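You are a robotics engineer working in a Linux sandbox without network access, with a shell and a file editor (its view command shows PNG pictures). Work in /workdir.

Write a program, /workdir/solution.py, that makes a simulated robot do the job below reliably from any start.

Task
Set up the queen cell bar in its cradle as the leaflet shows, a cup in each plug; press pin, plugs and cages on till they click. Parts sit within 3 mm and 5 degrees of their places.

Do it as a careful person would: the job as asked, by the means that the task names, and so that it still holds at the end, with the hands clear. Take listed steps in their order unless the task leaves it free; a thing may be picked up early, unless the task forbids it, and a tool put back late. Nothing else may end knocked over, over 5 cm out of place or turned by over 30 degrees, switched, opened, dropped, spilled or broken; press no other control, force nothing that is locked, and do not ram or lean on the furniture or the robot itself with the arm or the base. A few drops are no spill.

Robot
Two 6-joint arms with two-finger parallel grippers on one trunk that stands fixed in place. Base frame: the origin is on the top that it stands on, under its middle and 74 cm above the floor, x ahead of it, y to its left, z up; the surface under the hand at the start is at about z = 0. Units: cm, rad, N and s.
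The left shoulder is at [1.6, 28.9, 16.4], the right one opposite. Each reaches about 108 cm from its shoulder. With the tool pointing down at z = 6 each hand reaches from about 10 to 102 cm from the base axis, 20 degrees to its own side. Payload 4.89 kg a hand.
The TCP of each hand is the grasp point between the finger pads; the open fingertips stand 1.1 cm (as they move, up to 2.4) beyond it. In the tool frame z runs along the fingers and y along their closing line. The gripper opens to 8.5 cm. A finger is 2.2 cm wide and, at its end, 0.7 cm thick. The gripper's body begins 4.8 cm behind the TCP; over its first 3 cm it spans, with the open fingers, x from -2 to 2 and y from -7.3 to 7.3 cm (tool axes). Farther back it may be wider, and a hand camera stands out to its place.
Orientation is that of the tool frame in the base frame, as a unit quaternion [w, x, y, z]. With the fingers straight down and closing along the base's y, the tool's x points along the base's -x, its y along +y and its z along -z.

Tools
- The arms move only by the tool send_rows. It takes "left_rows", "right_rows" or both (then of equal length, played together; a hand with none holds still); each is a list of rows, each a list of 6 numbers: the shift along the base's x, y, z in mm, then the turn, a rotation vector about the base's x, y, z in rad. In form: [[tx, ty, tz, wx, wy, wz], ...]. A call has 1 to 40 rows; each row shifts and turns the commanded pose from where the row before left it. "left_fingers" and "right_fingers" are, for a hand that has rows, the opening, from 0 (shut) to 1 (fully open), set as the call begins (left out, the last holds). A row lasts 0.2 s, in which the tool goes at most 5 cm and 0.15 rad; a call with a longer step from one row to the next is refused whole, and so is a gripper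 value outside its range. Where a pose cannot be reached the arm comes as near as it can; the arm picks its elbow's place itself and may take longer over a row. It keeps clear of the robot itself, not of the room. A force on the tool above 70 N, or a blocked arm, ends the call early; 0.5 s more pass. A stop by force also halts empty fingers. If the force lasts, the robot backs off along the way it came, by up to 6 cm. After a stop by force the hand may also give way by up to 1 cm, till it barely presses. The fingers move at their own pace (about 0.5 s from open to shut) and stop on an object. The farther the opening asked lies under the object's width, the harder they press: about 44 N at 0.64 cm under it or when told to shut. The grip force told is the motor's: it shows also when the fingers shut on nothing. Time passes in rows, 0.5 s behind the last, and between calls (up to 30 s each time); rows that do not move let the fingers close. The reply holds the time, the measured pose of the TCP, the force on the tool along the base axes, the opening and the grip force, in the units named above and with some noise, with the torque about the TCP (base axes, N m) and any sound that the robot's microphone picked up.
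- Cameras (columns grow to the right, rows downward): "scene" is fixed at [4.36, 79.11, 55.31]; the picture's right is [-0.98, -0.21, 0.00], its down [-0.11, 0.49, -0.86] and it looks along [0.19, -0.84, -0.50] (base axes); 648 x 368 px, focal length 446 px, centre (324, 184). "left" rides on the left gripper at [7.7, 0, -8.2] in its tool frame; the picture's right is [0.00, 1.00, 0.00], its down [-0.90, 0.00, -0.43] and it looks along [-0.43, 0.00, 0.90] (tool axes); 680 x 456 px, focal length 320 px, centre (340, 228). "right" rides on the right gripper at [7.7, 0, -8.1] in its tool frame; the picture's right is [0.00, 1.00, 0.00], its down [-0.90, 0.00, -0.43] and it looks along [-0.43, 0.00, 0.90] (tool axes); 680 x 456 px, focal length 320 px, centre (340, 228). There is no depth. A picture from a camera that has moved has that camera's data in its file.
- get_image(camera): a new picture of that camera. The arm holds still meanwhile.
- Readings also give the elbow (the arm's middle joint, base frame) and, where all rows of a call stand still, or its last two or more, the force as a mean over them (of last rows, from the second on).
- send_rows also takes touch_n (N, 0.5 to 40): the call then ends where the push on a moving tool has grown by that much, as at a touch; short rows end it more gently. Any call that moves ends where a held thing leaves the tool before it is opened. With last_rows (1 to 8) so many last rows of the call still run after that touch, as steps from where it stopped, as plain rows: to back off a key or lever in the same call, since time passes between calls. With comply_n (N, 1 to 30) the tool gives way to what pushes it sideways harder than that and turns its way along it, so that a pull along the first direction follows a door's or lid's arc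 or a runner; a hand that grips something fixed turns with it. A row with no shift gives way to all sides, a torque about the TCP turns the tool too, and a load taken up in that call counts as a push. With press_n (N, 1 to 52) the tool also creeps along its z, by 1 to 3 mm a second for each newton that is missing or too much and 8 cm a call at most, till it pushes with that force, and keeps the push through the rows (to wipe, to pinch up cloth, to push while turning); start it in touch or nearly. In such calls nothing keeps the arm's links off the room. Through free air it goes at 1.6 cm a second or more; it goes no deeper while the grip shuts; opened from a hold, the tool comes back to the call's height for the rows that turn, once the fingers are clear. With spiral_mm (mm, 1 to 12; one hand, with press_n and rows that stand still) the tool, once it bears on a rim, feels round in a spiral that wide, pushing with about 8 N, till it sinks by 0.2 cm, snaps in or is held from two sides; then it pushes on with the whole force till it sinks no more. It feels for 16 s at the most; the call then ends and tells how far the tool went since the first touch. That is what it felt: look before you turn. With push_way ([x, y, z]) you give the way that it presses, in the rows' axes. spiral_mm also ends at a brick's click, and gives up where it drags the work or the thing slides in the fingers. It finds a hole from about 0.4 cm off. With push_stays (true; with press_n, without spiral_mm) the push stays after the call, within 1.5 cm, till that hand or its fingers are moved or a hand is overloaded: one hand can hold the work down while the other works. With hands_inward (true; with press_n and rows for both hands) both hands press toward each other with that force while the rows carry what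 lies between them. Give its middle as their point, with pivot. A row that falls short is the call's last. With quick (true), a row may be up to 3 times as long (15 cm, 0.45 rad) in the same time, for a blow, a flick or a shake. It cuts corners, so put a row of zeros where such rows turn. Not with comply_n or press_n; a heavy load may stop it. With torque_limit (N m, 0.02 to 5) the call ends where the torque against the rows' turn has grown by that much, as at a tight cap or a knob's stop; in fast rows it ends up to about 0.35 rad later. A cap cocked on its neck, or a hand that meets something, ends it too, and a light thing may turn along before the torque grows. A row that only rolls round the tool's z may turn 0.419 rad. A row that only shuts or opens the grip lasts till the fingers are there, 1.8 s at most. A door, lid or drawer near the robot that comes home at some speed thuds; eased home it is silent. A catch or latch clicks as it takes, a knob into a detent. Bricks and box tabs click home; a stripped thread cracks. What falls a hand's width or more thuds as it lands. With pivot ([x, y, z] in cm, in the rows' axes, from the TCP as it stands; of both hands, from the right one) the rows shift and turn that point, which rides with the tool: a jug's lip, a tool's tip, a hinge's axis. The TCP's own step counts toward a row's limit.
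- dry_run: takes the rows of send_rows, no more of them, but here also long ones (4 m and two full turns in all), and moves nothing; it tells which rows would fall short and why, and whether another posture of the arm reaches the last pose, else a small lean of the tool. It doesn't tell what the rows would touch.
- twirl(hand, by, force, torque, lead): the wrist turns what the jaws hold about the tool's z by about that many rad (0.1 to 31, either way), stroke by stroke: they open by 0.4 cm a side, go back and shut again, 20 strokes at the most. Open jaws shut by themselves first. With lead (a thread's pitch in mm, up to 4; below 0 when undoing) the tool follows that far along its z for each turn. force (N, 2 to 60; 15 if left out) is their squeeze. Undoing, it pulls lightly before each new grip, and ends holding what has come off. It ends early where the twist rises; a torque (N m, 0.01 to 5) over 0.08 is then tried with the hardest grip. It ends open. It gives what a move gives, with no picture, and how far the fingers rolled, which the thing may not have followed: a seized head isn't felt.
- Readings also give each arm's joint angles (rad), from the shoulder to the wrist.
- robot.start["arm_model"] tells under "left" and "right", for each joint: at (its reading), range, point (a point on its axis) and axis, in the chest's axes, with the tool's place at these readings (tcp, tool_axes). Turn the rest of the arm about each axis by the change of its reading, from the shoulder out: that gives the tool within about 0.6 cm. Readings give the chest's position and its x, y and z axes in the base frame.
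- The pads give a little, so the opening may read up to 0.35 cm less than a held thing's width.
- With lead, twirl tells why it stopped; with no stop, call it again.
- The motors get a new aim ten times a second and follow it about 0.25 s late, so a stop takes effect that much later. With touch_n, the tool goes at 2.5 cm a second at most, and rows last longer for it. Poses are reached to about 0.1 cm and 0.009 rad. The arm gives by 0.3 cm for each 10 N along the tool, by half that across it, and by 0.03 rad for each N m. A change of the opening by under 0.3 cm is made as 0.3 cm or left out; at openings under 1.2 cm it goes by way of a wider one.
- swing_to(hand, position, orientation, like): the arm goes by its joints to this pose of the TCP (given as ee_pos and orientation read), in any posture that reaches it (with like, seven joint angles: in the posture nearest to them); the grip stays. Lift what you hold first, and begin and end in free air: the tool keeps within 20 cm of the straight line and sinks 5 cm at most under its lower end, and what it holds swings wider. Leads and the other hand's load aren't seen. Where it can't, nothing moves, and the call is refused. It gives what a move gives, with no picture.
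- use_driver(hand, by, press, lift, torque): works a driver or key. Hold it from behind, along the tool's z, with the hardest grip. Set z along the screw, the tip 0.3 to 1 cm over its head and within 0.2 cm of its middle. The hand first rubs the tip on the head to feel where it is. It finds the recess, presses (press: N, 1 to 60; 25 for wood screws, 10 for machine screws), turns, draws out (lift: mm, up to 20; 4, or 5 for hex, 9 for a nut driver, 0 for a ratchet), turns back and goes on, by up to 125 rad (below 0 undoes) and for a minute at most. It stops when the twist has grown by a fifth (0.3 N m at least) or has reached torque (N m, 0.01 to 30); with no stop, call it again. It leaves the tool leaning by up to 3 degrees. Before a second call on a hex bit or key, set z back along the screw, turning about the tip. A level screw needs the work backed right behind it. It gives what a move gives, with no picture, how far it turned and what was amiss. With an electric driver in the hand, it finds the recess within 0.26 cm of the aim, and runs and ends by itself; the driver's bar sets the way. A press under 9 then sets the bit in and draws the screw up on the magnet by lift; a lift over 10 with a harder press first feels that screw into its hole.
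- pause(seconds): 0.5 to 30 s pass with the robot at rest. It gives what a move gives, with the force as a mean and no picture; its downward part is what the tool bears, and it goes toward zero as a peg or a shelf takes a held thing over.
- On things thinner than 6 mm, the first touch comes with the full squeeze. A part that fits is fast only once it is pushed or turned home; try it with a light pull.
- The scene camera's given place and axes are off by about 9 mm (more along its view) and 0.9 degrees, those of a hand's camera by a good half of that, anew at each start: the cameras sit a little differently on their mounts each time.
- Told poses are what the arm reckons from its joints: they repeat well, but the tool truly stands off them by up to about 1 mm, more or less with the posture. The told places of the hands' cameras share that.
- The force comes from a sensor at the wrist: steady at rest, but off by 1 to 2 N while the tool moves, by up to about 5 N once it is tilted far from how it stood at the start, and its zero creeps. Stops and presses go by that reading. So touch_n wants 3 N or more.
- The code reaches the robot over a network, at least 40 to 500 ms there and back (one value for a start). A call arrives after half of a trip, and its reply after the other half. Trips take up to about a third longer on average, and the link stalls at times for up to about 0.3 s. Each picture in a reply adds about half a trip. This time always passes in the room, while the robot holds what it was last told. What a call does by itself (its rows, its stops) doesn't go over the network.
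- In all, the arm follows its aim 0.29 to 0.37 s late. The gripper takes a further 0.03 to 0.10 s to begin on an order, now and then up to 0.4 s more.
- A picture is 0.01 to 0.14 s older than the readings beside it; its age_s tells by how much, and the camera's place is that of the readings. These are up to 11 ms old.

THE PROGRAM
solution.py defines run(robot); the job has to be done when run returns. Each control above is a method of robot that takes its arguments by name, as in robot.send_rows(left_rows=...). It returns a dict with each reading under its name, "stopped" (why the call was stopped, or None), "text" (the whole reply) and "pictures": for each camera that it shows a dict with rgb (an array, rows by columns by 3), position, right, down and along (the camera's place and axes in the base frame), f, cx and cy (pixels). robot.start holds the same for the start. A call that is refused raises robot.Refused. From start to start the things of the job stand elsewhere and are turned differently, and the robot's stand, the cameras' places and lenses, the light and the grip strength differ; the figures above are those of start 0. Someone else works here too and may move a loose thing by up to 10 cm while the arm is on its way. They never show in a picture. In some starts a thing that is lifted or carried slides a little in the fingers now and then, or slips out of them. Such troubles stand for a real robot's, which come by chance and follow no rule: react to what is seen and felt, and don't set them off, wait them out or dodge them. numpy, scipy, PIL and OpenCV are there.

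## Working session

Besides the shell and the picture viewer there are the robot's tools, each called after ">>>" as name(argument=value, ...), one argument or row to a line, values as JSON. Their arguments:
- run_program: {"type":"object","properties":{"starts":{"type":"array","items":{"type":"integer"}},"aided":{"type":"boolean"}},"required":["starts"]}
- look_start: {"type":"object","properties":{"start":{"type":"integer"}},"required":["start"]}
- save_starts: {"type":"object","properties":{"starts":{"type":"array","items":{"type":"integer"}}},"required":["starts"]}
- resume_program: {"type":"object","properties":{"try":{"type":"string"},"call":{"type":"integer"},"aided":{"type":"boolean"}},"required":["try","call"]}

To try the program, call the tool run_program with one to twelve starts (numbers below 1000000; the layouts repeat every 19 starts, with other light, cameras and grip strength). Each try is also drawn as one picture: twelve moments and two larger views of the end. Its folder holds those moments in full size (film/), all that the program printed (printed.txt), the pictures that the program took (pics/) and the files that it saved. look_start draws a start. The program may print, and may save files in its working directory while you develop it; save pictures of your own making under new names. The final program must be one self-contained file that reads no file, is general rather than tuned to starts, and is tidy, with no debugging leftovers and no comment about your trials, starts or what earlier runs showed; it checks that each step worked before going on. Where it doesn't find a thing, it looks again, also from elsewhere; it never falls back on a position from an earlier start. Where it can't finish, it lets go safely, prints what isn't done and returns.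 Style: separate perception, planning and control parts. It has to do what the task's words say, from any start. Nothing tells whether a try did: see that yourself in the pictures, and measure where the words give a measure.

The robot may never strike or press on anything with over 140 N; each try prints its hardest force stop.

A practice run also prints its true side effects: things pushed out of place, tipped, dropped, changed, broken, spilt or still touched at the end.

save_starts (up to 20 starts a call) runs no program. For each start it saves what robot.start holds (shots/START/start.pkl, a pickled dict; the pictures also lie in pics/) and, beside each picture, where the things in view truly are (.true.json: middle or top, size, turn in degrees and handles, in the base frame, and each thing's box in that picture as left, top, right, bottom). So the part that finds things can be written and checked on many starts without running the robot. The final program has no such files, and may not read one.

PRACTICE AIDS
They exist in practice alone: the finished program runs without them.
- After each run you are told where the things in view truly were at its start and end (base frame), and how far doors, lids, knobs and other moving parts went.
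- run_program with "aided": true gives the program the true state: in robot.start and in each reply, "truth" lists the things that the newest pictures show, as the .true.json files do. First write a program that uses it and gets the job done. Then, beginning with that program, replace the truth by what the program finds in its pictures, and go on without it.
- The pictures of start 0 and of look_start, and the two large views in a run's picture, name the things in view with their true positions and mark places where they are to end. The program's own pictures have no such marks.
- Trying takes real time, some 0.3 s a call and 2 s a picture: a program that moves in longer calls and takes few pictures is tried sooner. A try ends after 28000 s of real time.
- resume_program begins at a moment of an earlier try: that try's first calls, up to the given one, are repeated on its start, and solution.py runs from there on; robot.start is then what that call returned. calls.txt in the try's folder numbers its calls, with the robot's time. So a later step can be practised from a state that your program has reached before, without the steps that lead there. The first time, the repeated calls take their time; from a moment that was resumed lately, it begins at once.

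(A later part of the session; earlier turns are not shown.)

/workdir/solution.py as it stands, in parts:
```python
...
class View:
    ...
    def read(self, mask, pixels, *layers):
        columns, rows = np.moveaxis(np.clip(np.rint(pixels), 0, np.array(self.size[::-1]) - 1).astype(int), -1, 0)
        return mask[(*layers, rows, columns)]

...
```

View /workdir/v/m.jpg

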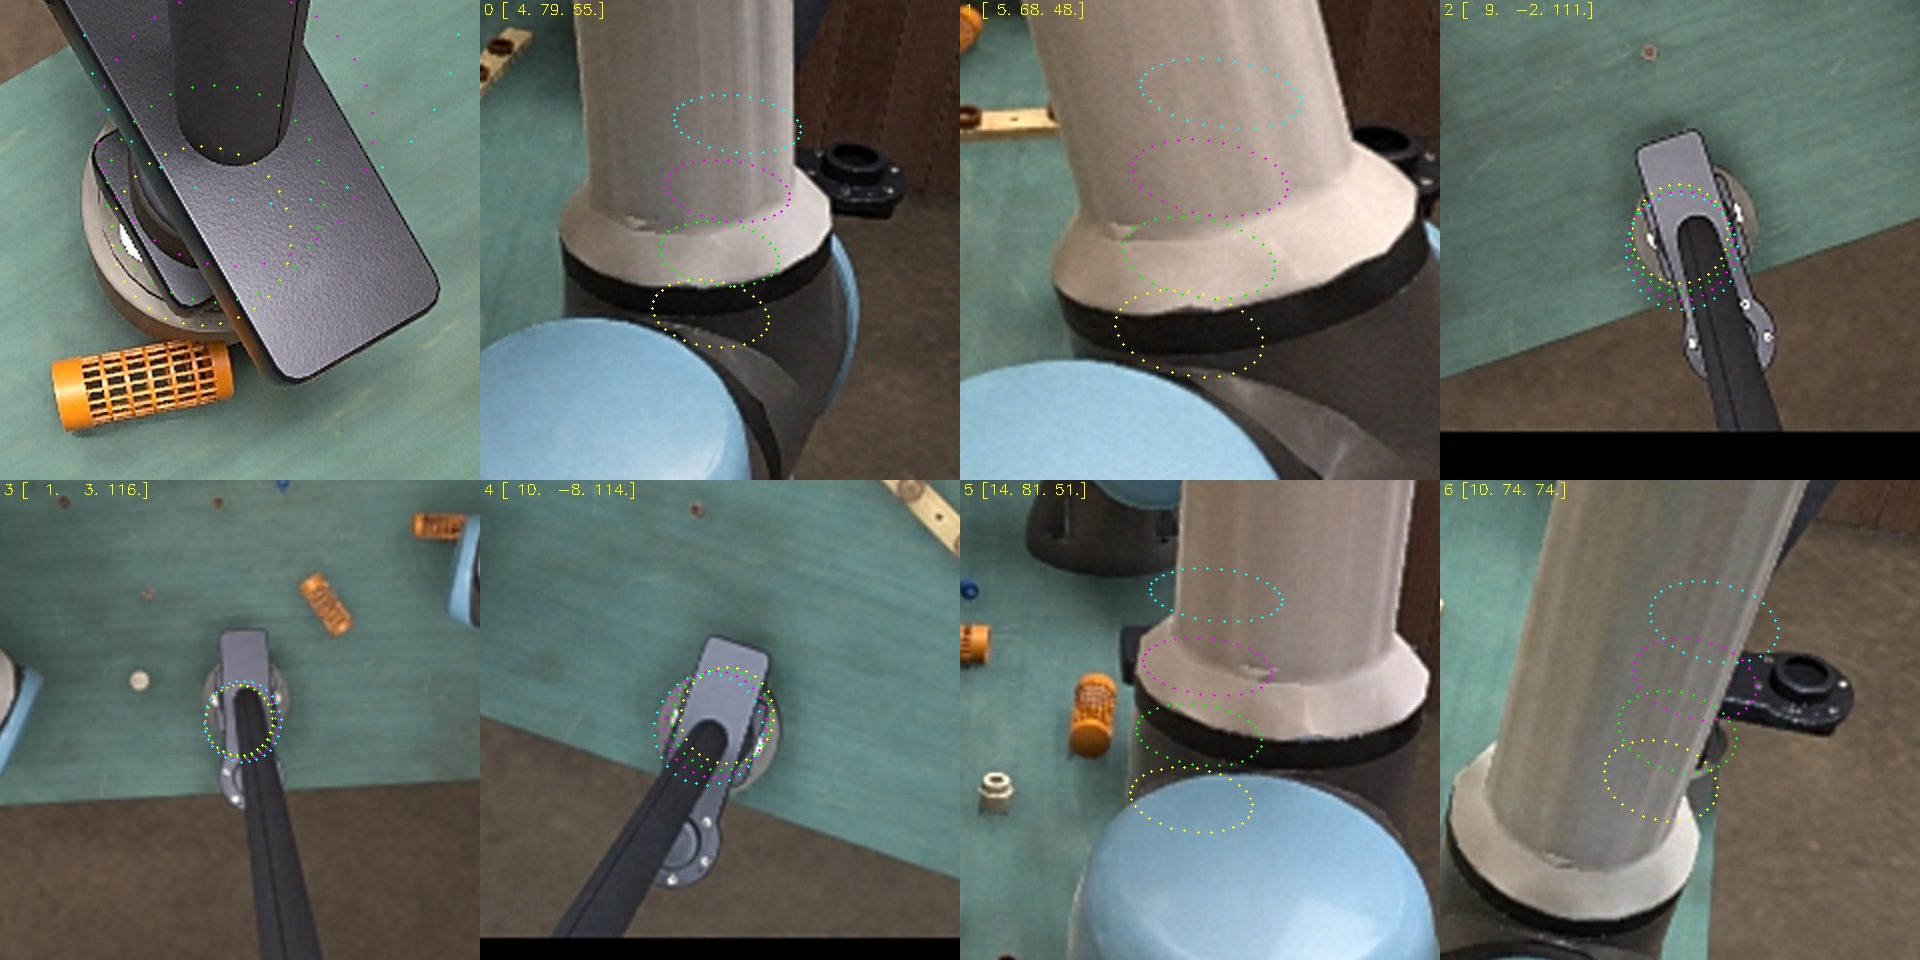

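```bash
cd /workdir && ls && wc -l src/*.py && python build.py rec.py && python -c "import ast;ast.parse(open('solution.py').read())" && cat src/h_job.py
```

```text
__pycache__
build.py
cal0.npy
core.py
core0.py
dev.py
devlib.py
e1.py
e2.py
e3.py
ed.py
exp_bar.py
exp_close.py
exp_drop.py
exp_parts.py
exp_survey.py
fit_cradle.py
fit_cradle2.py
fit_dims.py
fit_fing.py
fit_parts.py
inject.py
lg.sh
lib0.py
lib1.py
mont.py
p26.py
p27.py
p28.py
p29.py
p30.py
pics
rec.py
runs
rv.py
seg.sh
shots
sm.py
solution.py
src
src_024
src_025
src_027
src_028
st.py
start0
t1.py
t10.py
t11.py
t12.py
t13.py
t14.py
t15.py
t16.py
t17.py
t18.py
t19.py
t2.py
t20.py
t21.py
t22.py
t23.py
t24.py
t25.py
t26.py
t27.py
t28.py
t29.py
t3.py
t30.py
t31.py
t32.py
t33.py
t34.py
t35.py
t36.py
t37.py
t38.py
t4.py
t5.py
t6.py
t7.py
t7b.py
t8.py
t9.py
v
   379 src/a_head.py
   227 src/b_view.py
   237 src/c_find.py
   122 src/c_locate.py
   186 src/c_stray.py
   157 src/c_world.py
    87 src/d_kin.py
   136 src/e_plan.py
   332 src/f_grasp.py
   205 src/g_ctrl.py
   474 src/h_job.py
  2542 total


# =============================================================================
# The job
# =============================================================================

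class Job:
    """Looks over the bench, then fills the seats in the leaflet's order, checking each step."""

    STEPS = (BAR, PIN, PLUG, CUP, CAGE)
    TRIES_PER_SEAT = 16
    SURVEY_HEIGHT = 41.0
    # Views of the cradle for a right hand: yaw, tilt, distance, and the point aimed at along the cradle.
    CALIBRATION = ((0, 0.445, 22, 0), (0, 0, 15, 9), (-1.4, 0, 17, -8), (1.5, 0.9, 19, 8),
                   (2.6, 0.3, 20, -3), (-0.6, 0.6, 14, -10), (1.2, -0.2, 18, 0))

    def __init__(self, robot):
        readings = dict(robot.start)
        self.arms = {name: Arm(robot, name, readings) for name in ("left", "right")}
        self.arm = self.arms["left"]  # the arm that is out; the other one rests
        self.bench = self.planner = None
        self.held = None  # shape and grip of what the hand carries
        self.is_check_due = False  # whether something may have upset what is in the cradle
        grid = np.array(offsets(x=np.arange(8, 80, 2.0), y=np.arange(-84, 84, 2.0)))[:, :2]
        self.keep_out = np.column_stack([grid, np.where(grid[:, 0] > 50, Bench.TALL_CLUTTER, 5)])

    # ---- moving about

    def other(self, arm):
        return next(other for other in self.arms.values() if other is not arm)

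    def clearance(self, arm):
        return Clearance(arm.model, self.other(arm).spheres, self.bench.obstacles() if self.bench else self.keep_out)

    def drive(self, arm, goal):
        load = None
        if self.held and arm is self.arm:
            shape, grip = self.held
            load = grip.load(shape)
        for route in itertools.islice(Router(self.clearance(arm), arm.opening, load).routes(arm.pose, goal), 8):
            if arm.accepts(route):
                return arm.follow(route)
        raise Setback(f"the {arm.name} arm has no free way")

    def park(self, arm):
        if not arm.is_resting:
            self.drive(arm, arm.rest_pose)

    def can_narrow(self, opening):
        """Whether the fingers can close to this opening where they are without meeting a thing."""
        clearance = self.clearance(self.arm)
        return all(clearance.along([self.arm.pose], width)[0] > Planner.LEAST_ROOM
                   for width in np.linspace(opening, self.arm.opening, 5))

    def travel(self, name, goal, opening=None):
        """Brings one hand to a pose, with the other arm parked."""
        self.park(self.other(self.arms[name]))
        self.arm = self.arms[name]
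        if opening is not None and opening < self.arm.opening and self.can_narrow(opening):
            self.arm.set_fingers(opening)
        self.drive(self.arm, goal)
        if opening is not None:
            self.arm.set_fingers(opening)

    # ---- looking

    def view(self):
        return self.arm.view(self.other(self.arm))

    def look(self):
        view = self.view()
        self.bench.take_in(view)
        return view

    def views_from(self, name, poses):
        """Pictures from those of the poses that the hand can safely take."""
        views = []
        for pose in poses:
            self.park(self.other(self.arms[name]))
            room, body = self.clearance(self.arms[name]).along([pose], FULL_OPENING)
            if room > 0.5 and body > 0:
                with contextlib.suppress(Setback):
                    self.travel(name, pose, FULL_OPENING)
                    views.append(self.view())
        return views

    def look_at(self, point, distance, angles):
        """A picture of a place by whichever hand gets there well; None if neither does."""
        options = self.planner.viewpoints(point, distance, angles, FULL_OPENING)
        for _, name, pose in sorted(options, key=lambda row: -row[0] - 0.4 * (row[1] == self.arm.name))[:4]:
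            with contextlib.suppress(Setback):
                self.travel(name, pose, FULL_OPENING)
                return self.look()
        return None

    def look_round(self, point, distance):
        """Yields pictures of a place: from above, then aslant from four sides."""
        bearings = self.bench.cradle.yaw + np.radians((55, 235, 125, 305))
        for angles in (from_above(), *map(aslant, bearings)):
            if view := self.look_at(point, distance, angles):
                yield view

    def overview(self, shift):
        views = []
        for name, stations in (("left", (32, 4)), ("right", (-42, -15))):
            poses = [Pose((x, y + shift, self.SURVEY_HEIGHT) - tool_axes(0, tilt) @ CAMERA_MOUNT.p, tool_axes(0, tilt))
                     for y in stations for x, tilt in ((28, 0.445), (38, 0))]
            views += self.views_from(name, poses)
        return views

    def calibrate_hand(self, name, cradle):
        side, views = self.arms[name].model.mirror[1], []
        for swing in (0, 0.5, -0.5):
            views += self.views_from(name, [
                viewpoint(cradle.apply(np.array([side * along, 0, 2])), distance, side * yaw + swing, tilt)
                for yaw, tilt, distance, along in self.CALIBRATION])
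            if len(views) >= 5:
                pose, support = calibrate(views, cradle)
                if support > 0.5:
                    return pose, views
        raise Setback(f"the {name} camera could not be matched to the cradle")

    def survey(self):
        """Finds the cradle, calibrates both cameras on it, and maps the bench."""
        for arm in self.arms.values():
            arm.move(arm.pose.shifted(max(0, 36 - arm.pose.p[2]) * UP), 4.0)
        wide, cradle = [], None
        for shift in (0, 9, -9):
            wide += self.overview(shift)
            if wide and (cradle := find_cradle(wide)):
                break
        else:
            raise Setback("the cradle was not found")
        if leaflet := find_leaflet(wide):
            self.keep_out[:, 2] = 5
            self.keep_out = np.vstack([self.keep_out, leaflet.cloud, leaflet.cloud - (2, 0, 0)])
        poses, close = zip(*(self.calibrate_hand(name, cradle) for name in ("right", "left")))
        cradle = level_pose(*(poses[0].p + poses[1].p) / 2, poses[0].yaw + wrap(poses[1].yaw - poses[0].yaw) / 2)
        for pose, views in zip(poses, close):
            views[0].camera.lift = views[0].camera.lift + cradle.p - pose.p
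        self.bench = Bench(cradle, find_leaflet(wide))
        resting = {name: arm.model.spheres(arm.rest_pose, FULL_OPENING) for name, arm in self.arms.items()}
        self.planner = Planner({name: arm.model for name, arm in self.arms.items()}, resting, self.bench)
        if bar := find_bar(wide):
            self.bench.enter(bar)
        for view in wide + close[0] + close[1]:
            self.bench.take_in(view)

    def search_round(self, shape, point, count, pictures=5):
        """Looks at a place from ever more sides till so many loose things of a kind are known; tells if they are."""
        point, views = point * (1, 1, 0) + UP, []
        distance, reach = {BAR: (32, 30), CAGE: (28, 20)}.get(shape, (24, 16))
        around = itertools.islice(self.look_round(point, distance), pictures)
        while len(self.bench.loose_ones(shape)) < count:
            if not (view := next(around, None)):
                return False
            views.append(view)
            if len(views) >= 3 and len(self.bench.loose_ones(shape)) < count:
                if thing := find_anyhow(views, shape, point, reach, self.bench):
                    self.bench.enter(thing)
        return True

    def track_down(self, shape, point, count):
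        """Searches where a thing was last known to be, and along the cradle if that is near."""
        places = [point]
        if self.bench.from_cradle(point) < 10:
            places += sorted(self.bench.cradle_places(), key=lambda place: np.linalg.norm(place - point))
        return any(self.search_round(shape, place, count) for place in places)

    def search(self, shape):
        """Looks for a thing all over the bench: from above, then from all sides."""
        grid = [np.array([x, y, 0.0]) for x, ys in ((20, range(-66, 67, 22)), (44, range(66, -67, -22))) for y in ys]
        self.bench.mirages.clear()
        for pictures, places in ((1, grid), (5, self.bench.cradle_places() + grid)):
            if any(self.search_round(shape, place, 1, pictures) for place in places):
                return
        raise Unfinished(f"no loose {shape.name} can be found")

    def inspect(self, shape, seat):
        """Sees a thing in its seat, with more looks if the first leaves doubt; None if it is not there."""
        sightings = []
        for sighting in self.bar_sightings(seat) if shape is BAR else self.part_sightings(shape, seat):
            if sighting.support > 0.45 and (sighting.is_in(seat) or shape.clicks):
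                return sighting
            sightings.append(sighting)
        return max((sighting for sighting in sightings if sighting.support > 0.4),
                   key=lambda sighting: sighting.support, default=None)

    def part_sightings(self, shape, seat):
        across = (self.look_at(seat.p + UP, 17, aslant(self.bench.cradle.yaw + side * np.pi / 2)) for side in (1, -1))
        for view in filter(None, itertools.chain([self.view()], across)):
            yield locate_seated(view, Thing(shape, seat), view.blocked)

    def bar_sightings(self, seat):
        others = [thing for thing in self.bench.things if thing.shape is not BAR]
        views = []
        for view in self.look_round(seat.p, 26):
            views.append(view)
            if len(views) >= 3:
                yield locate_freely(views, Thing(BAR, seat), others)

    # ---- handling

    def confirm(self, old):
        """Looks at a thing from the stand-off and returns it as it lies now."""
        count = len(self.bench.loose_ones(old.shape))
        view = self.look()
        if thing := self.bench.confirmed(view, old):
            return thing
        self.track_down(old.shape, old.middle, count)
        raise Setback("it is not where it was seen")

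    def take(self, transfer):
        shape, grip, planned = transfer.thing.shape, transfer.grip, transfer.thing.pose
        grasp = transfer.pick.pose @ grip.tool
        with self.shunning(grasp):
            self.travel(transfer.arm, stand_off(grasp, Planner.STAND_OFF), transfer.pick.opening)
        thing = self.confirm(transfer.thing)
        pose = thing.pose @ planned.inverse() @ transfer.pick.pose
        stop = self.planner.best_stop(self.planner.clearance_at(transfer.arm, thing), shape, [pose], grip)
        if not pose.is_near(transfer.pick.pose, 1.5, 0.25) or not stop or stop.merit < transfer.pick.merit - 1:
            raise Setback("it lies otherwise than planned for")
        grasp = pose @ grip.tool
        self.arm.set_fingers(stop.opening)
        self.arm.move(stand_off(grasp, 4.0))
        try:
            with self.shunning(grasp):
                self.arm.close_on(grasp, grip.width, shape.squeeze)
        except Setback:
            self.arm.back_off(stop.opening)
            self.look()
            raise
        self.bench.loose.remove(thing)
        self.held = shape, Grip(pose.inverse() @ self.arm.pose, grip.width)

    @contextlib.contextmanager
    def shunning(self, tool):
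        """If the step fails, later plans keep away from this tool pose."""
        try:
            yield
        except Setback:
            self.planner.shunned.append(tool)
            raise

    def check_grip(self, tolerance):
        """Sees how the thing sits in the fingers now; a slide within the tolerance is left to the touch."""
        shape, grip = self.held
        if not self.arm.holds(grip.width, shape.squeeze):
            raise Setback("it left the fingers")
        sighting = locate_held(self.view(), Thing(shape, self.arm.pose @ grip.tool.inverse()))
        if sighting.support > 0.35 and np.linalg.norm(sighting.offset * (1, 0, 0.7, 0, 2, 0)) > tolerance:
            grip = Grip(sighting.thing.pose.inverse() @ self.arm.pose, grip.width)
            self.held = shape, grip
        return grip

    def hover_over(self, stop, height, clearance, tolerance=0.35):
        """Carries the held thing over a stop and sets it straight there; returns the stop as it is now to be."""
        shape, grip = self.held
        for _ in range(3):
            tool = stop.pose @ grip.tool
            with self.shunning(tool):
                self.travel(self.arm.name, tool.shifted(height * UP))
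            grip = self.check_grip(tolerance)
            stop = (self.planner.best_stop(clearance, shape, [stop.pose], grip)
                    or self.planner.best_stop(clearance, shape, Planner.spun(shape, stop.pose), grip))
            if not stop:
                break
            hover = (stop.pose @ grip.tool).shifted(height * UP)
            if self.arm.pose.is_near(hover, 0.8, 0.12):
                self.arm.move(hover)
                return stop
        raise Setback("it cannot be put there as it is held")

    def set_down(self, stop):
        stop = self.hover_over(stop, Planner.LIFT, self.planner.clearance(self.arm.name))
        shape, grip = self.held
        self.arm.move((stop.pose @ grip.tool).shifted(0.8 * UP), 1.0)
        self.arm.move((stop.pose @ grip.tool).shifted(-0.4 * UP), 0.15, touch_n=3)
        self.arm.back_off(stop.opening)
        self.held = None
        thing = Thing(shape, stop.pose)
        if shape is BAR or not thing.is_on_table:  # it may have tipped over
            self.track_down(shape, thing.middle, len(self.bench.loose_ones(shape)) + 1)
        else:
            self.bench.enter(thing)
            self.look()

    def insert(self, stop, seat):
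        """Puts the held thing into its seat and lets go; returns whether it clicked."""
        shape = self.held[0]
        clearance = self.planner.clearance(self.arm.name, seat=Thing(shape, seat))
        for tolerance in (0.35, 0.12, 0.12):
            stop = self.hover_over(stop, shape.hover, clearance, tolerance)
            home = (stop.pose @ self.held[1].tool).shifted(-shape.short * UP)
            is_in = self.arm.press_home(home, shape)
            if not (self.arm.clicked or self.arm.holds(self.held[1].width, shape.squeeze)):
                raise Setback("it left the fingers")
            if is_in:
                self.arm.back_off(stop.opening)
                self.held = None
                return self.arm.clicked
            self.arm.move(self.arm.pose.shifted((home.p[2] + shape.hover - self.arm.pose.p[2]) * UP), 1.0)
        self.planner.shunned.append(home)
        raise Setback("it did not find its seat")

    def press_on(self, thing, seat):
        """Presses a part that stands in its seat the rest of the way; returns whether it is home."""
        for name, home in self.planner.pressing_poses(thing, seat, self.arm.name):
            with contextlib.suppress(Setback):
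                self.travel(name, home.shifted(Planner.STAND_OFF * UP), 0.0)
                height = self.arm.press_on(home, (25, 34, 42) if thing.shape.clicks else (thing.shape.press,))
                return self.arm.clicked if thing.shape.clicks else height < 0.12
        return False

    def seat(self, transfer, seat):
        """Puts the held thing into its seat and makes sure that it is home."""
        shape = transfer.thing.shape
        clicked = self.insert(transfer.place, seat)
        placed = Thing(shape, seat)
        self.bench.seated.append(placed)
        if shape.clicks and clicked:
            return
        sighting = self.inspect(shape, seat)
        if sighting and (sighting.is_in(seat) and not shape.clicks or shape is not BAR and self.press_on(placed, seat)):
            return
        self.bench.seated.remove(placed)
        if sighting:
            self.bench.enter(sighting.thing)
            raise Setback("it is not home yet")
        self.track_down(shape, seat.p, len(self.bench.loose_ones(shape)) + 1)
        raise Setback("it is not seen in its seat")

    def carry_out(self, transfer, seat):
        thing = transfer.thing
        lift = max(Planner.LIFT, thing.shape.hover) if self.bench.seat_under(thing) else Planner.LIFT
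        self.take(transfer)
        if not self.arm.move(self.arm.pose.shifted(lift * UP)):
            raise Setback("lifting it was cut short")
        if transfer.to_seat:
            self.seat(transfer, seat)
        else:
            self.set_down(transfer.place)

    # ---- putting things right

    def recover(self):
        """After a setback: sets down what the hand still holds, or finds where it fell."""
        self.is_check_due |= self.bench.from_cradle(self.arm.pose.p) < 5 and bool(self.held)
        if not self.held:
            return
        shape, grip = self.held
        is_held = self.arm.holds(grip.width, shape.squeeze)
        if is_held and (stop := self.planner.way_to_table(self.arm.name, shape, grip)):
            with contextlib.suppress(Setback):
                return self.set_down(stop)
        point = (self.arm.pose @ grip.tool.inverse()).apply(shape.middle)
        self.held = None
        self.is_check_due |= self.bench.from_cradle(point) < 10
        if self.arm.opening > grip.width - min(0.45, 0.6 * shape.squeeze):
            self.arm.move(self.arm.pose.shifted((1.0 - self.arm.pose.p[2]) * UP), 0.5, touch_n=4)
            self.arm.back_off(self.arm.opening + 1.0)
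        self.find_fallen(shape, point)

    def find_fallen(self, shape, point):
        """Searches for a fallen thing, keeping the hand higher than it can stand."""
        height = 14.0 if shape is CAGE else 9.0
        with contextlib.suppress(Setback):
            self.drive(self.arm, self.arm.pose.shifted(max(0, height + 5 - self.arm.pose.p[2]) * UP))
        with self.bench.fenced_off(point, min(height, self.arm.pose.p[2] - 4)):
            self.track_down(shape, point, len(self.bench.loose_ones(shape)) + 1)

    def press_in_place(self, thing):
        """Presses a loose part home if it stands in its seat; tells whether that was done."""
        seat = self.bench.seat_under(thing)
        if not seat or not self.press_on(thing, seat):
            return False
        self.bench.loose.remove(thing)
        self.bench.seated.append(Thing(thing.shape, seat))
        return True

    def check_cups(self):
        """Nothing holds a cup fast, so those that no cage covers are looked at again."""
        for cup in self.bench.uncovered_cups():
            sighting = self.inspect(CUP, cup.pose)
            if not sighting or not sighting.is_in(cup.pose):
                self.bench.seated.remove(cup)
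                if sighting:
                    self.bench.enter(sighting.thing)
                else:
                    self.track_down(CUP, cup.middle, len(self.bench.loose_ones(CUP)) + 1)

    def check_bar(self):
        """Tells whether the bar lies flat in the cradle.  If not, it is pressed down or, while bare, set anew."""
        bar, *parts = self.bench.seated
        for may_press in (True, False):
            sighting = self.inspect(BAR, bar.pose)
            if sighting and sighting.is_in(bar.pose):
                return True
            if not parts:
                self.bench.seated.clear()
                self.track_down(BAR, bar.middle, 1)
                break
            if may_press:
                self.press_on(parts[0], parts[0].pose)
        return False

    # ---- the steps

    def advance(self, shape, seat):
        """One try at a seat, or one move that prepares it.  What lies loose on the cradle comes first."""
        strays = self.bench.strays()[:1]
        if strays and self.press_in_place(strays[0]):
            return
        if self.is_check_due and self.bench.seated and not strays:
            self.is_check_due = False
            self.check_bar()
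            return self.check_cups()
        if not strays and not self.bench.loose_ones(shape):
            return self.search(shape)
        things = strays or self.bench.loose_ones(shape)
        if things[0].shape is shape:
            transfer = self.planner.next_transfer(things, seat, self.arm.name)
        else:
            transfer = self.planner.putting_aside(things[0])
        if not transfer:
            count = len(self.bench.loose_ones(things[0].shape))
            self.bench.loose.remove(things[0])
            self.track_down(things[0].shape, things[0].middle, count)
            raise Setback("no hand has room to take it")
        self.carry_out(transfer, seat)

    def open_seats(self):
        return [(shape, seat) for shape in self.STEPS for seat in self.bench.open_seats(shape)]

    def assemble(self):
        fewest, tries = np.inf, 0
        while seats := self.open_seats():
            shape, seat = seats[0]
            if len(seats) < fewest:
                fewest, tries = len(seats), 0
                self.planner.shunned.clear()
            if (tries := tries + 1) > self.TRIES_PER_SEAT:
                raise Unfinished(f"a {shape.name} could not be seated")
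            try:
                self.advance(shape, seat)
            except Setback as setback:
                print(f"While seating a {shape.name}: {setback}.")
                self.recover()
        if not self.check_bar():
            raise Unfinished("the bar is not seen to lie flat in its cradle")

    def clear_hands(self):
        for arm in (self.arm, self.other(self.arm)):
            try:
                self.park(arm)
            except Setback:
                arm.move(arm.pose.shifted(8 * UP), 0.5, touch_n=6)

    def left_undone(self):
        counts = {shape: len(self.bench.open_seats(shape)) if self.bench else len(Bench.places(shape))
                  for shape in self.STEPS}
        return [f"{count} x {shape.name}" for shape, count in counts.items() if count]


def run(robot):
    job = Job(robot)
    try:
        job.survey()
        job.assemble()
        outcome = "The cell bar is set up."
    except (Setback, Unfinished) as reason:
        outcome = f"Stopped: {reason}.  Not seated: {', '.join(job.left_undone()) or 'nothing'}."
    job.clear_hands()
    print(outcome)
```

```bash
cd /workdir && cat src/g_ctrl.py
```

```text
# =============================================================================
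# Control
# =============================================================================

class Setback(Exception):
    """A step did not go as planned; the job looks again and tries anew."""


class Unfinished(Exception):
    """The job cannot be carried further."""


class Arm:
    """One arm with its hand and camera.  Both arms share the latest readings."""

    STILL = [0.0] * 6
    TAPS = [radius * heading(2 * np.pi * (i + 0.5) / count) for radius, count in ((0, 1), (0.17, 6), (0.33, 11))
            for i in range(count)]

    def __init__(self, robot, name, readings):
        self.robot, self.name, self.readings = robot, name, readings
        self.model = Kinematics(robot.start["arm_model"][name], robot.start["chest position"])
        self.rest_pose = self.model.pose_at(1.0, -0.3, 1.1)
        self.camera = Camera()
        self.clicked = False
        self.force_zero = 0.0

    @property
    def pose(self):
        w, x, y, z = self.readings[f"{self.name}_orientation"]
        return Pose(self.camera.lift + self.readings[f"{self.name}_ee_pos"],
                    Rotation.from_quat([x, y, z, w]).as_matrix())

    @property
    def opening(self):
        return float(np.clip(self.readings[f"{self.name}_opening"], 0, FULL_OPENING))

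    @property
    def spheres(self):
        return self.model.spheres(self.pose, self.opening)

    @property
    def is_resting(self):
        return np.linalg.norm(self.pose.p - self.rest_pose.p) < 2

    def send(self, rows, opening=None, **options):
        options[f"{self.name}_rows"] = np.array(rows, float).tolist()
        if opening is not None:
            options[f"{self.name}_fingers"] = float(np.clip(opening / FULL_OPENING, 0, 1))
        try:
            reply = self.robot.send_rows(**options)
        except self.robot.Refused as refusal:
            raise Setback(f"a move was refused ({refusal})") from refusal
        self.readings.update(reply)
        self.clicked |= any(sound in str(reply.get("heard")) for sound in ("snap", "click"))
        return reply

    @staticmethod
    def rows_through(steps):
        p, R = poses_along(steps)
        turns = Rotation.from_matrix(R[1:] @ R[:-1].transpose(0, 2, 1)).as_rotvec()
        return np.hstack([10 * np.diff(p, axis=0), turns])

    def accepts(self, route):
        """Asks the robot whether it can follow a route that starts where the hand is."""
        for coarseness in (1, 1.5, 2.5, 4, 8):
            legs = [divided(a, b, 6 * coarseness, 0.25 * coarseness)[1:] for a, b in zip(route, route[1:])]
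            rows = self.rows_through(np.vstack([route[0], *legs]))
            if len(rows) <= 40:
                break
        try:
            return "fall short" not in self.robot.dry_run(**{f"{self.name}_rows": rows.tolist()})["text"]
        except self.robot.Refused:
            return False

    def go(self, corner, yaw_now, pace, **options):
        """Moves straight to a corner of a route and comes to rest; tells whether it got there.

        pace is in cm a row.  yaw_now tells in which winding of the route's yaw the hand stands.
        """
        here = coordinates(self.pose)
        here[3] = yaw_now + wrap(here[3] - yaw_now)
        rows = [*self.rows_through(divided(here, corner, pace, 0.13)), self.STILL]
        for start in range(0, len(rows), 40):
            if self.send(rows[start:start + 40], **options)["stopped"]:
                return False
        return np.linalg.norm(self.pose.p - corner[:3]) < 0.6

    def follow(self, route):
        for a, b in zip(route, route[1:]):
            if np.abs(b - a).max() > 1e-6 and not self.go(b, a[3], 4.0):
                raise Setback(f"the {self.name} arm fell short ({self.readings['stopped'] or 'no stop was told'})")

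    def move(self, pose, pace=2.0, **options):
        """A short straight move; tells whether it got there."""
        corner = coordinates(pose)
        return self.go(corner, corner[3], pace, **options)

    def settle_at(self, pose):
        """Corrects what the servos leave over."""
        for _ in range(3):
            if self.pose.is_near(pose, 0.05, 0.007) or not self.move(pose):
                break

    def set_fingers(self, opening):
        if abs(opening - self.opening) > 0.05:
            self.send([self.STILL] * 3, opening)

    def holds(self, width, squeeze):
        return width - min(0.45, 0.6 * squeeze) < self.opening < width + 0.3

    def close_on(self, grasp, width, squeeze):
        """Feels its way from the stand-off to a grasp pose and shuts the fingers."""
        near = stand_off(grasp, 1.0)
        self.move(near, 0.5, touch_n=6)
        if self.pose.is_near(near, 0.3, 0.05):
            self.settle_at(near)
            if self.move(grasp, 0.25, touch_n=5) and not self.pose.is_near(grasp, 0.06, 0.02):
                self.move(grasp, 0.25, touch_n=5)
        if not self.pose.is_near(grasp, 0.35, 0.05):
            raise Setback("the fingers met something on their way in")
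        self.set_fingers(width - squeeze)
        if not self.holds(width, squeeze):
            raise Setback(f"the fingers shut to {self.opening:.2f} cm on what should be {width:.2f} cm wide")

    def tare(self):
        """Notes what the force sensor reads in free air."""
        self.force_zero = self.send([self.STILL] * 3)[f"{self.name}_ft_force"][2]

    def bear_down(self, force, rows=8, **options):
        """Pushes straight down; returns the level at which the hand ends."""
        self.send([self.STILL] * rows, press_n=max(1.0, force + self.force_zero), push_way=[0, 0, -1], **options)
        return self.pose.p[2]

    def tap(self, home, rim):
        """Hops over the rim's level to a spot and bears on it lightly; returns the level at which the hand ends."""
        self.move(self.pose.shifted((rim + 0.5 - self.pose.p[2]) * UP))
        self.move(home.shifted((rim + 0.5 - home.p[2]) * UP))
        self.move(home.shifted((rim - 0.3 - home.p[2]) * UP), 0.1, touch_n=3)
        return self.bear_down(4)

    def tap_in(self, home, shape):
        """Finds a narrow seat by light taps round the aim, then presses; tells whether the thing went in."""
        if not shape.short and self.bear_down(shape.press) < home.p[2] + 0.25:
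            return True
        rim = self.tap(home.shifted((0.45, 0, 0)), self.pose.p[2] + 0.1)
        for shift in self.TAPS:
            level = self.tap(home.shifted(shift), rim)
            rim = max(rim, level)
            if level < rim - 0.1 and self.bear_down(shape.press) < rim - 0.27:
                return True
        return False

    def spiral_in(self, home, shape):
        """Finds a seat by a spiral on its rim, then presses as hard as the grip bears; tells if the thing went in."""
        width, bearable = self.opening, max(6.0, shape.traction * self.readings[f"{self.name}_grasp_force"])
        for share, spiral in ((1.0, 3), (1.0, 0), (1.3, 5), (1.3, 0)):
            touch, force = self.pose, min(share * shape.press, bearable)
            height = touch.p[2] - home.p[2]
            if self.clicked or height < (-0.15 if shape.clicks else 0.1) or self.opening < width - 0.25:
                break
            if spiral and height > 0.35:
                level = self.bear_down(force, 3, spiral_mm=spiral)
                if not self.clicked and level > touch.p[2] - 0.2:
                    self.move(touch)
            elif not spiral and height < 1.0:
                self.bear_down(force)
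        return self.clicked or self.pose.p[2] < home.p[2] + 0.55

    def press_home(self, home, shape):
        """Lowers what it holds into its seat and presses; tells whether it is in far enough to be let go."""
        self.clicked = False
        self.tare()
        entry = home.shifted(1.15 * UP)
        if self.move(entry, 0.5, touch_n=4):
            self.settle_at(entry)
            self.move(home.shifted(-0.2 * UP), 0.15, touch_n=4)
        if self.pose.p[2] > home.p[2] + 1.9:
            return False
        return self.tap_in(home, shape) if shape.is_slender else self.spiral_in(home, shape)

    def press_on(self, home, forces):
        """Presses on a thing with the shut fingertips till it clicks; returns how far over the home pose they end."""
        self.clicked = False
        self.tare()
        self.move(home.shifted(1.5 * UP), 1.0, touch_n=4)
        self.move(home.shifted(-0.3 * UP), 0.2, touch_n=4)
        for force in forces:
            if not self.clicked and self.pose.p[2] - home.p[2] < 0.75:
                self.bear_down(force)
        height = self.pose.p[2] - home.p[2]
        self.move(home.shifted(Planner.STAND_OFF * UP))
        return height

    def back_off(self, opening):
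        """Lets go and draws the hand back."""
        self.set_fingers(opening)
        self.move(stand_off(self.pose, Planner.STAND_OFF))

    def view(self, other):
        links = np.concatenate(list(self.model.solve(*stacked([self.pose]))[2].values()), axis=1)[0]
        picture = self.robot.get_image(camera=self.name)["pictures"][self.name]
        return View(picture, self.camera, self.pose, self.opening, np.vstack([links, other.spheres]))
```

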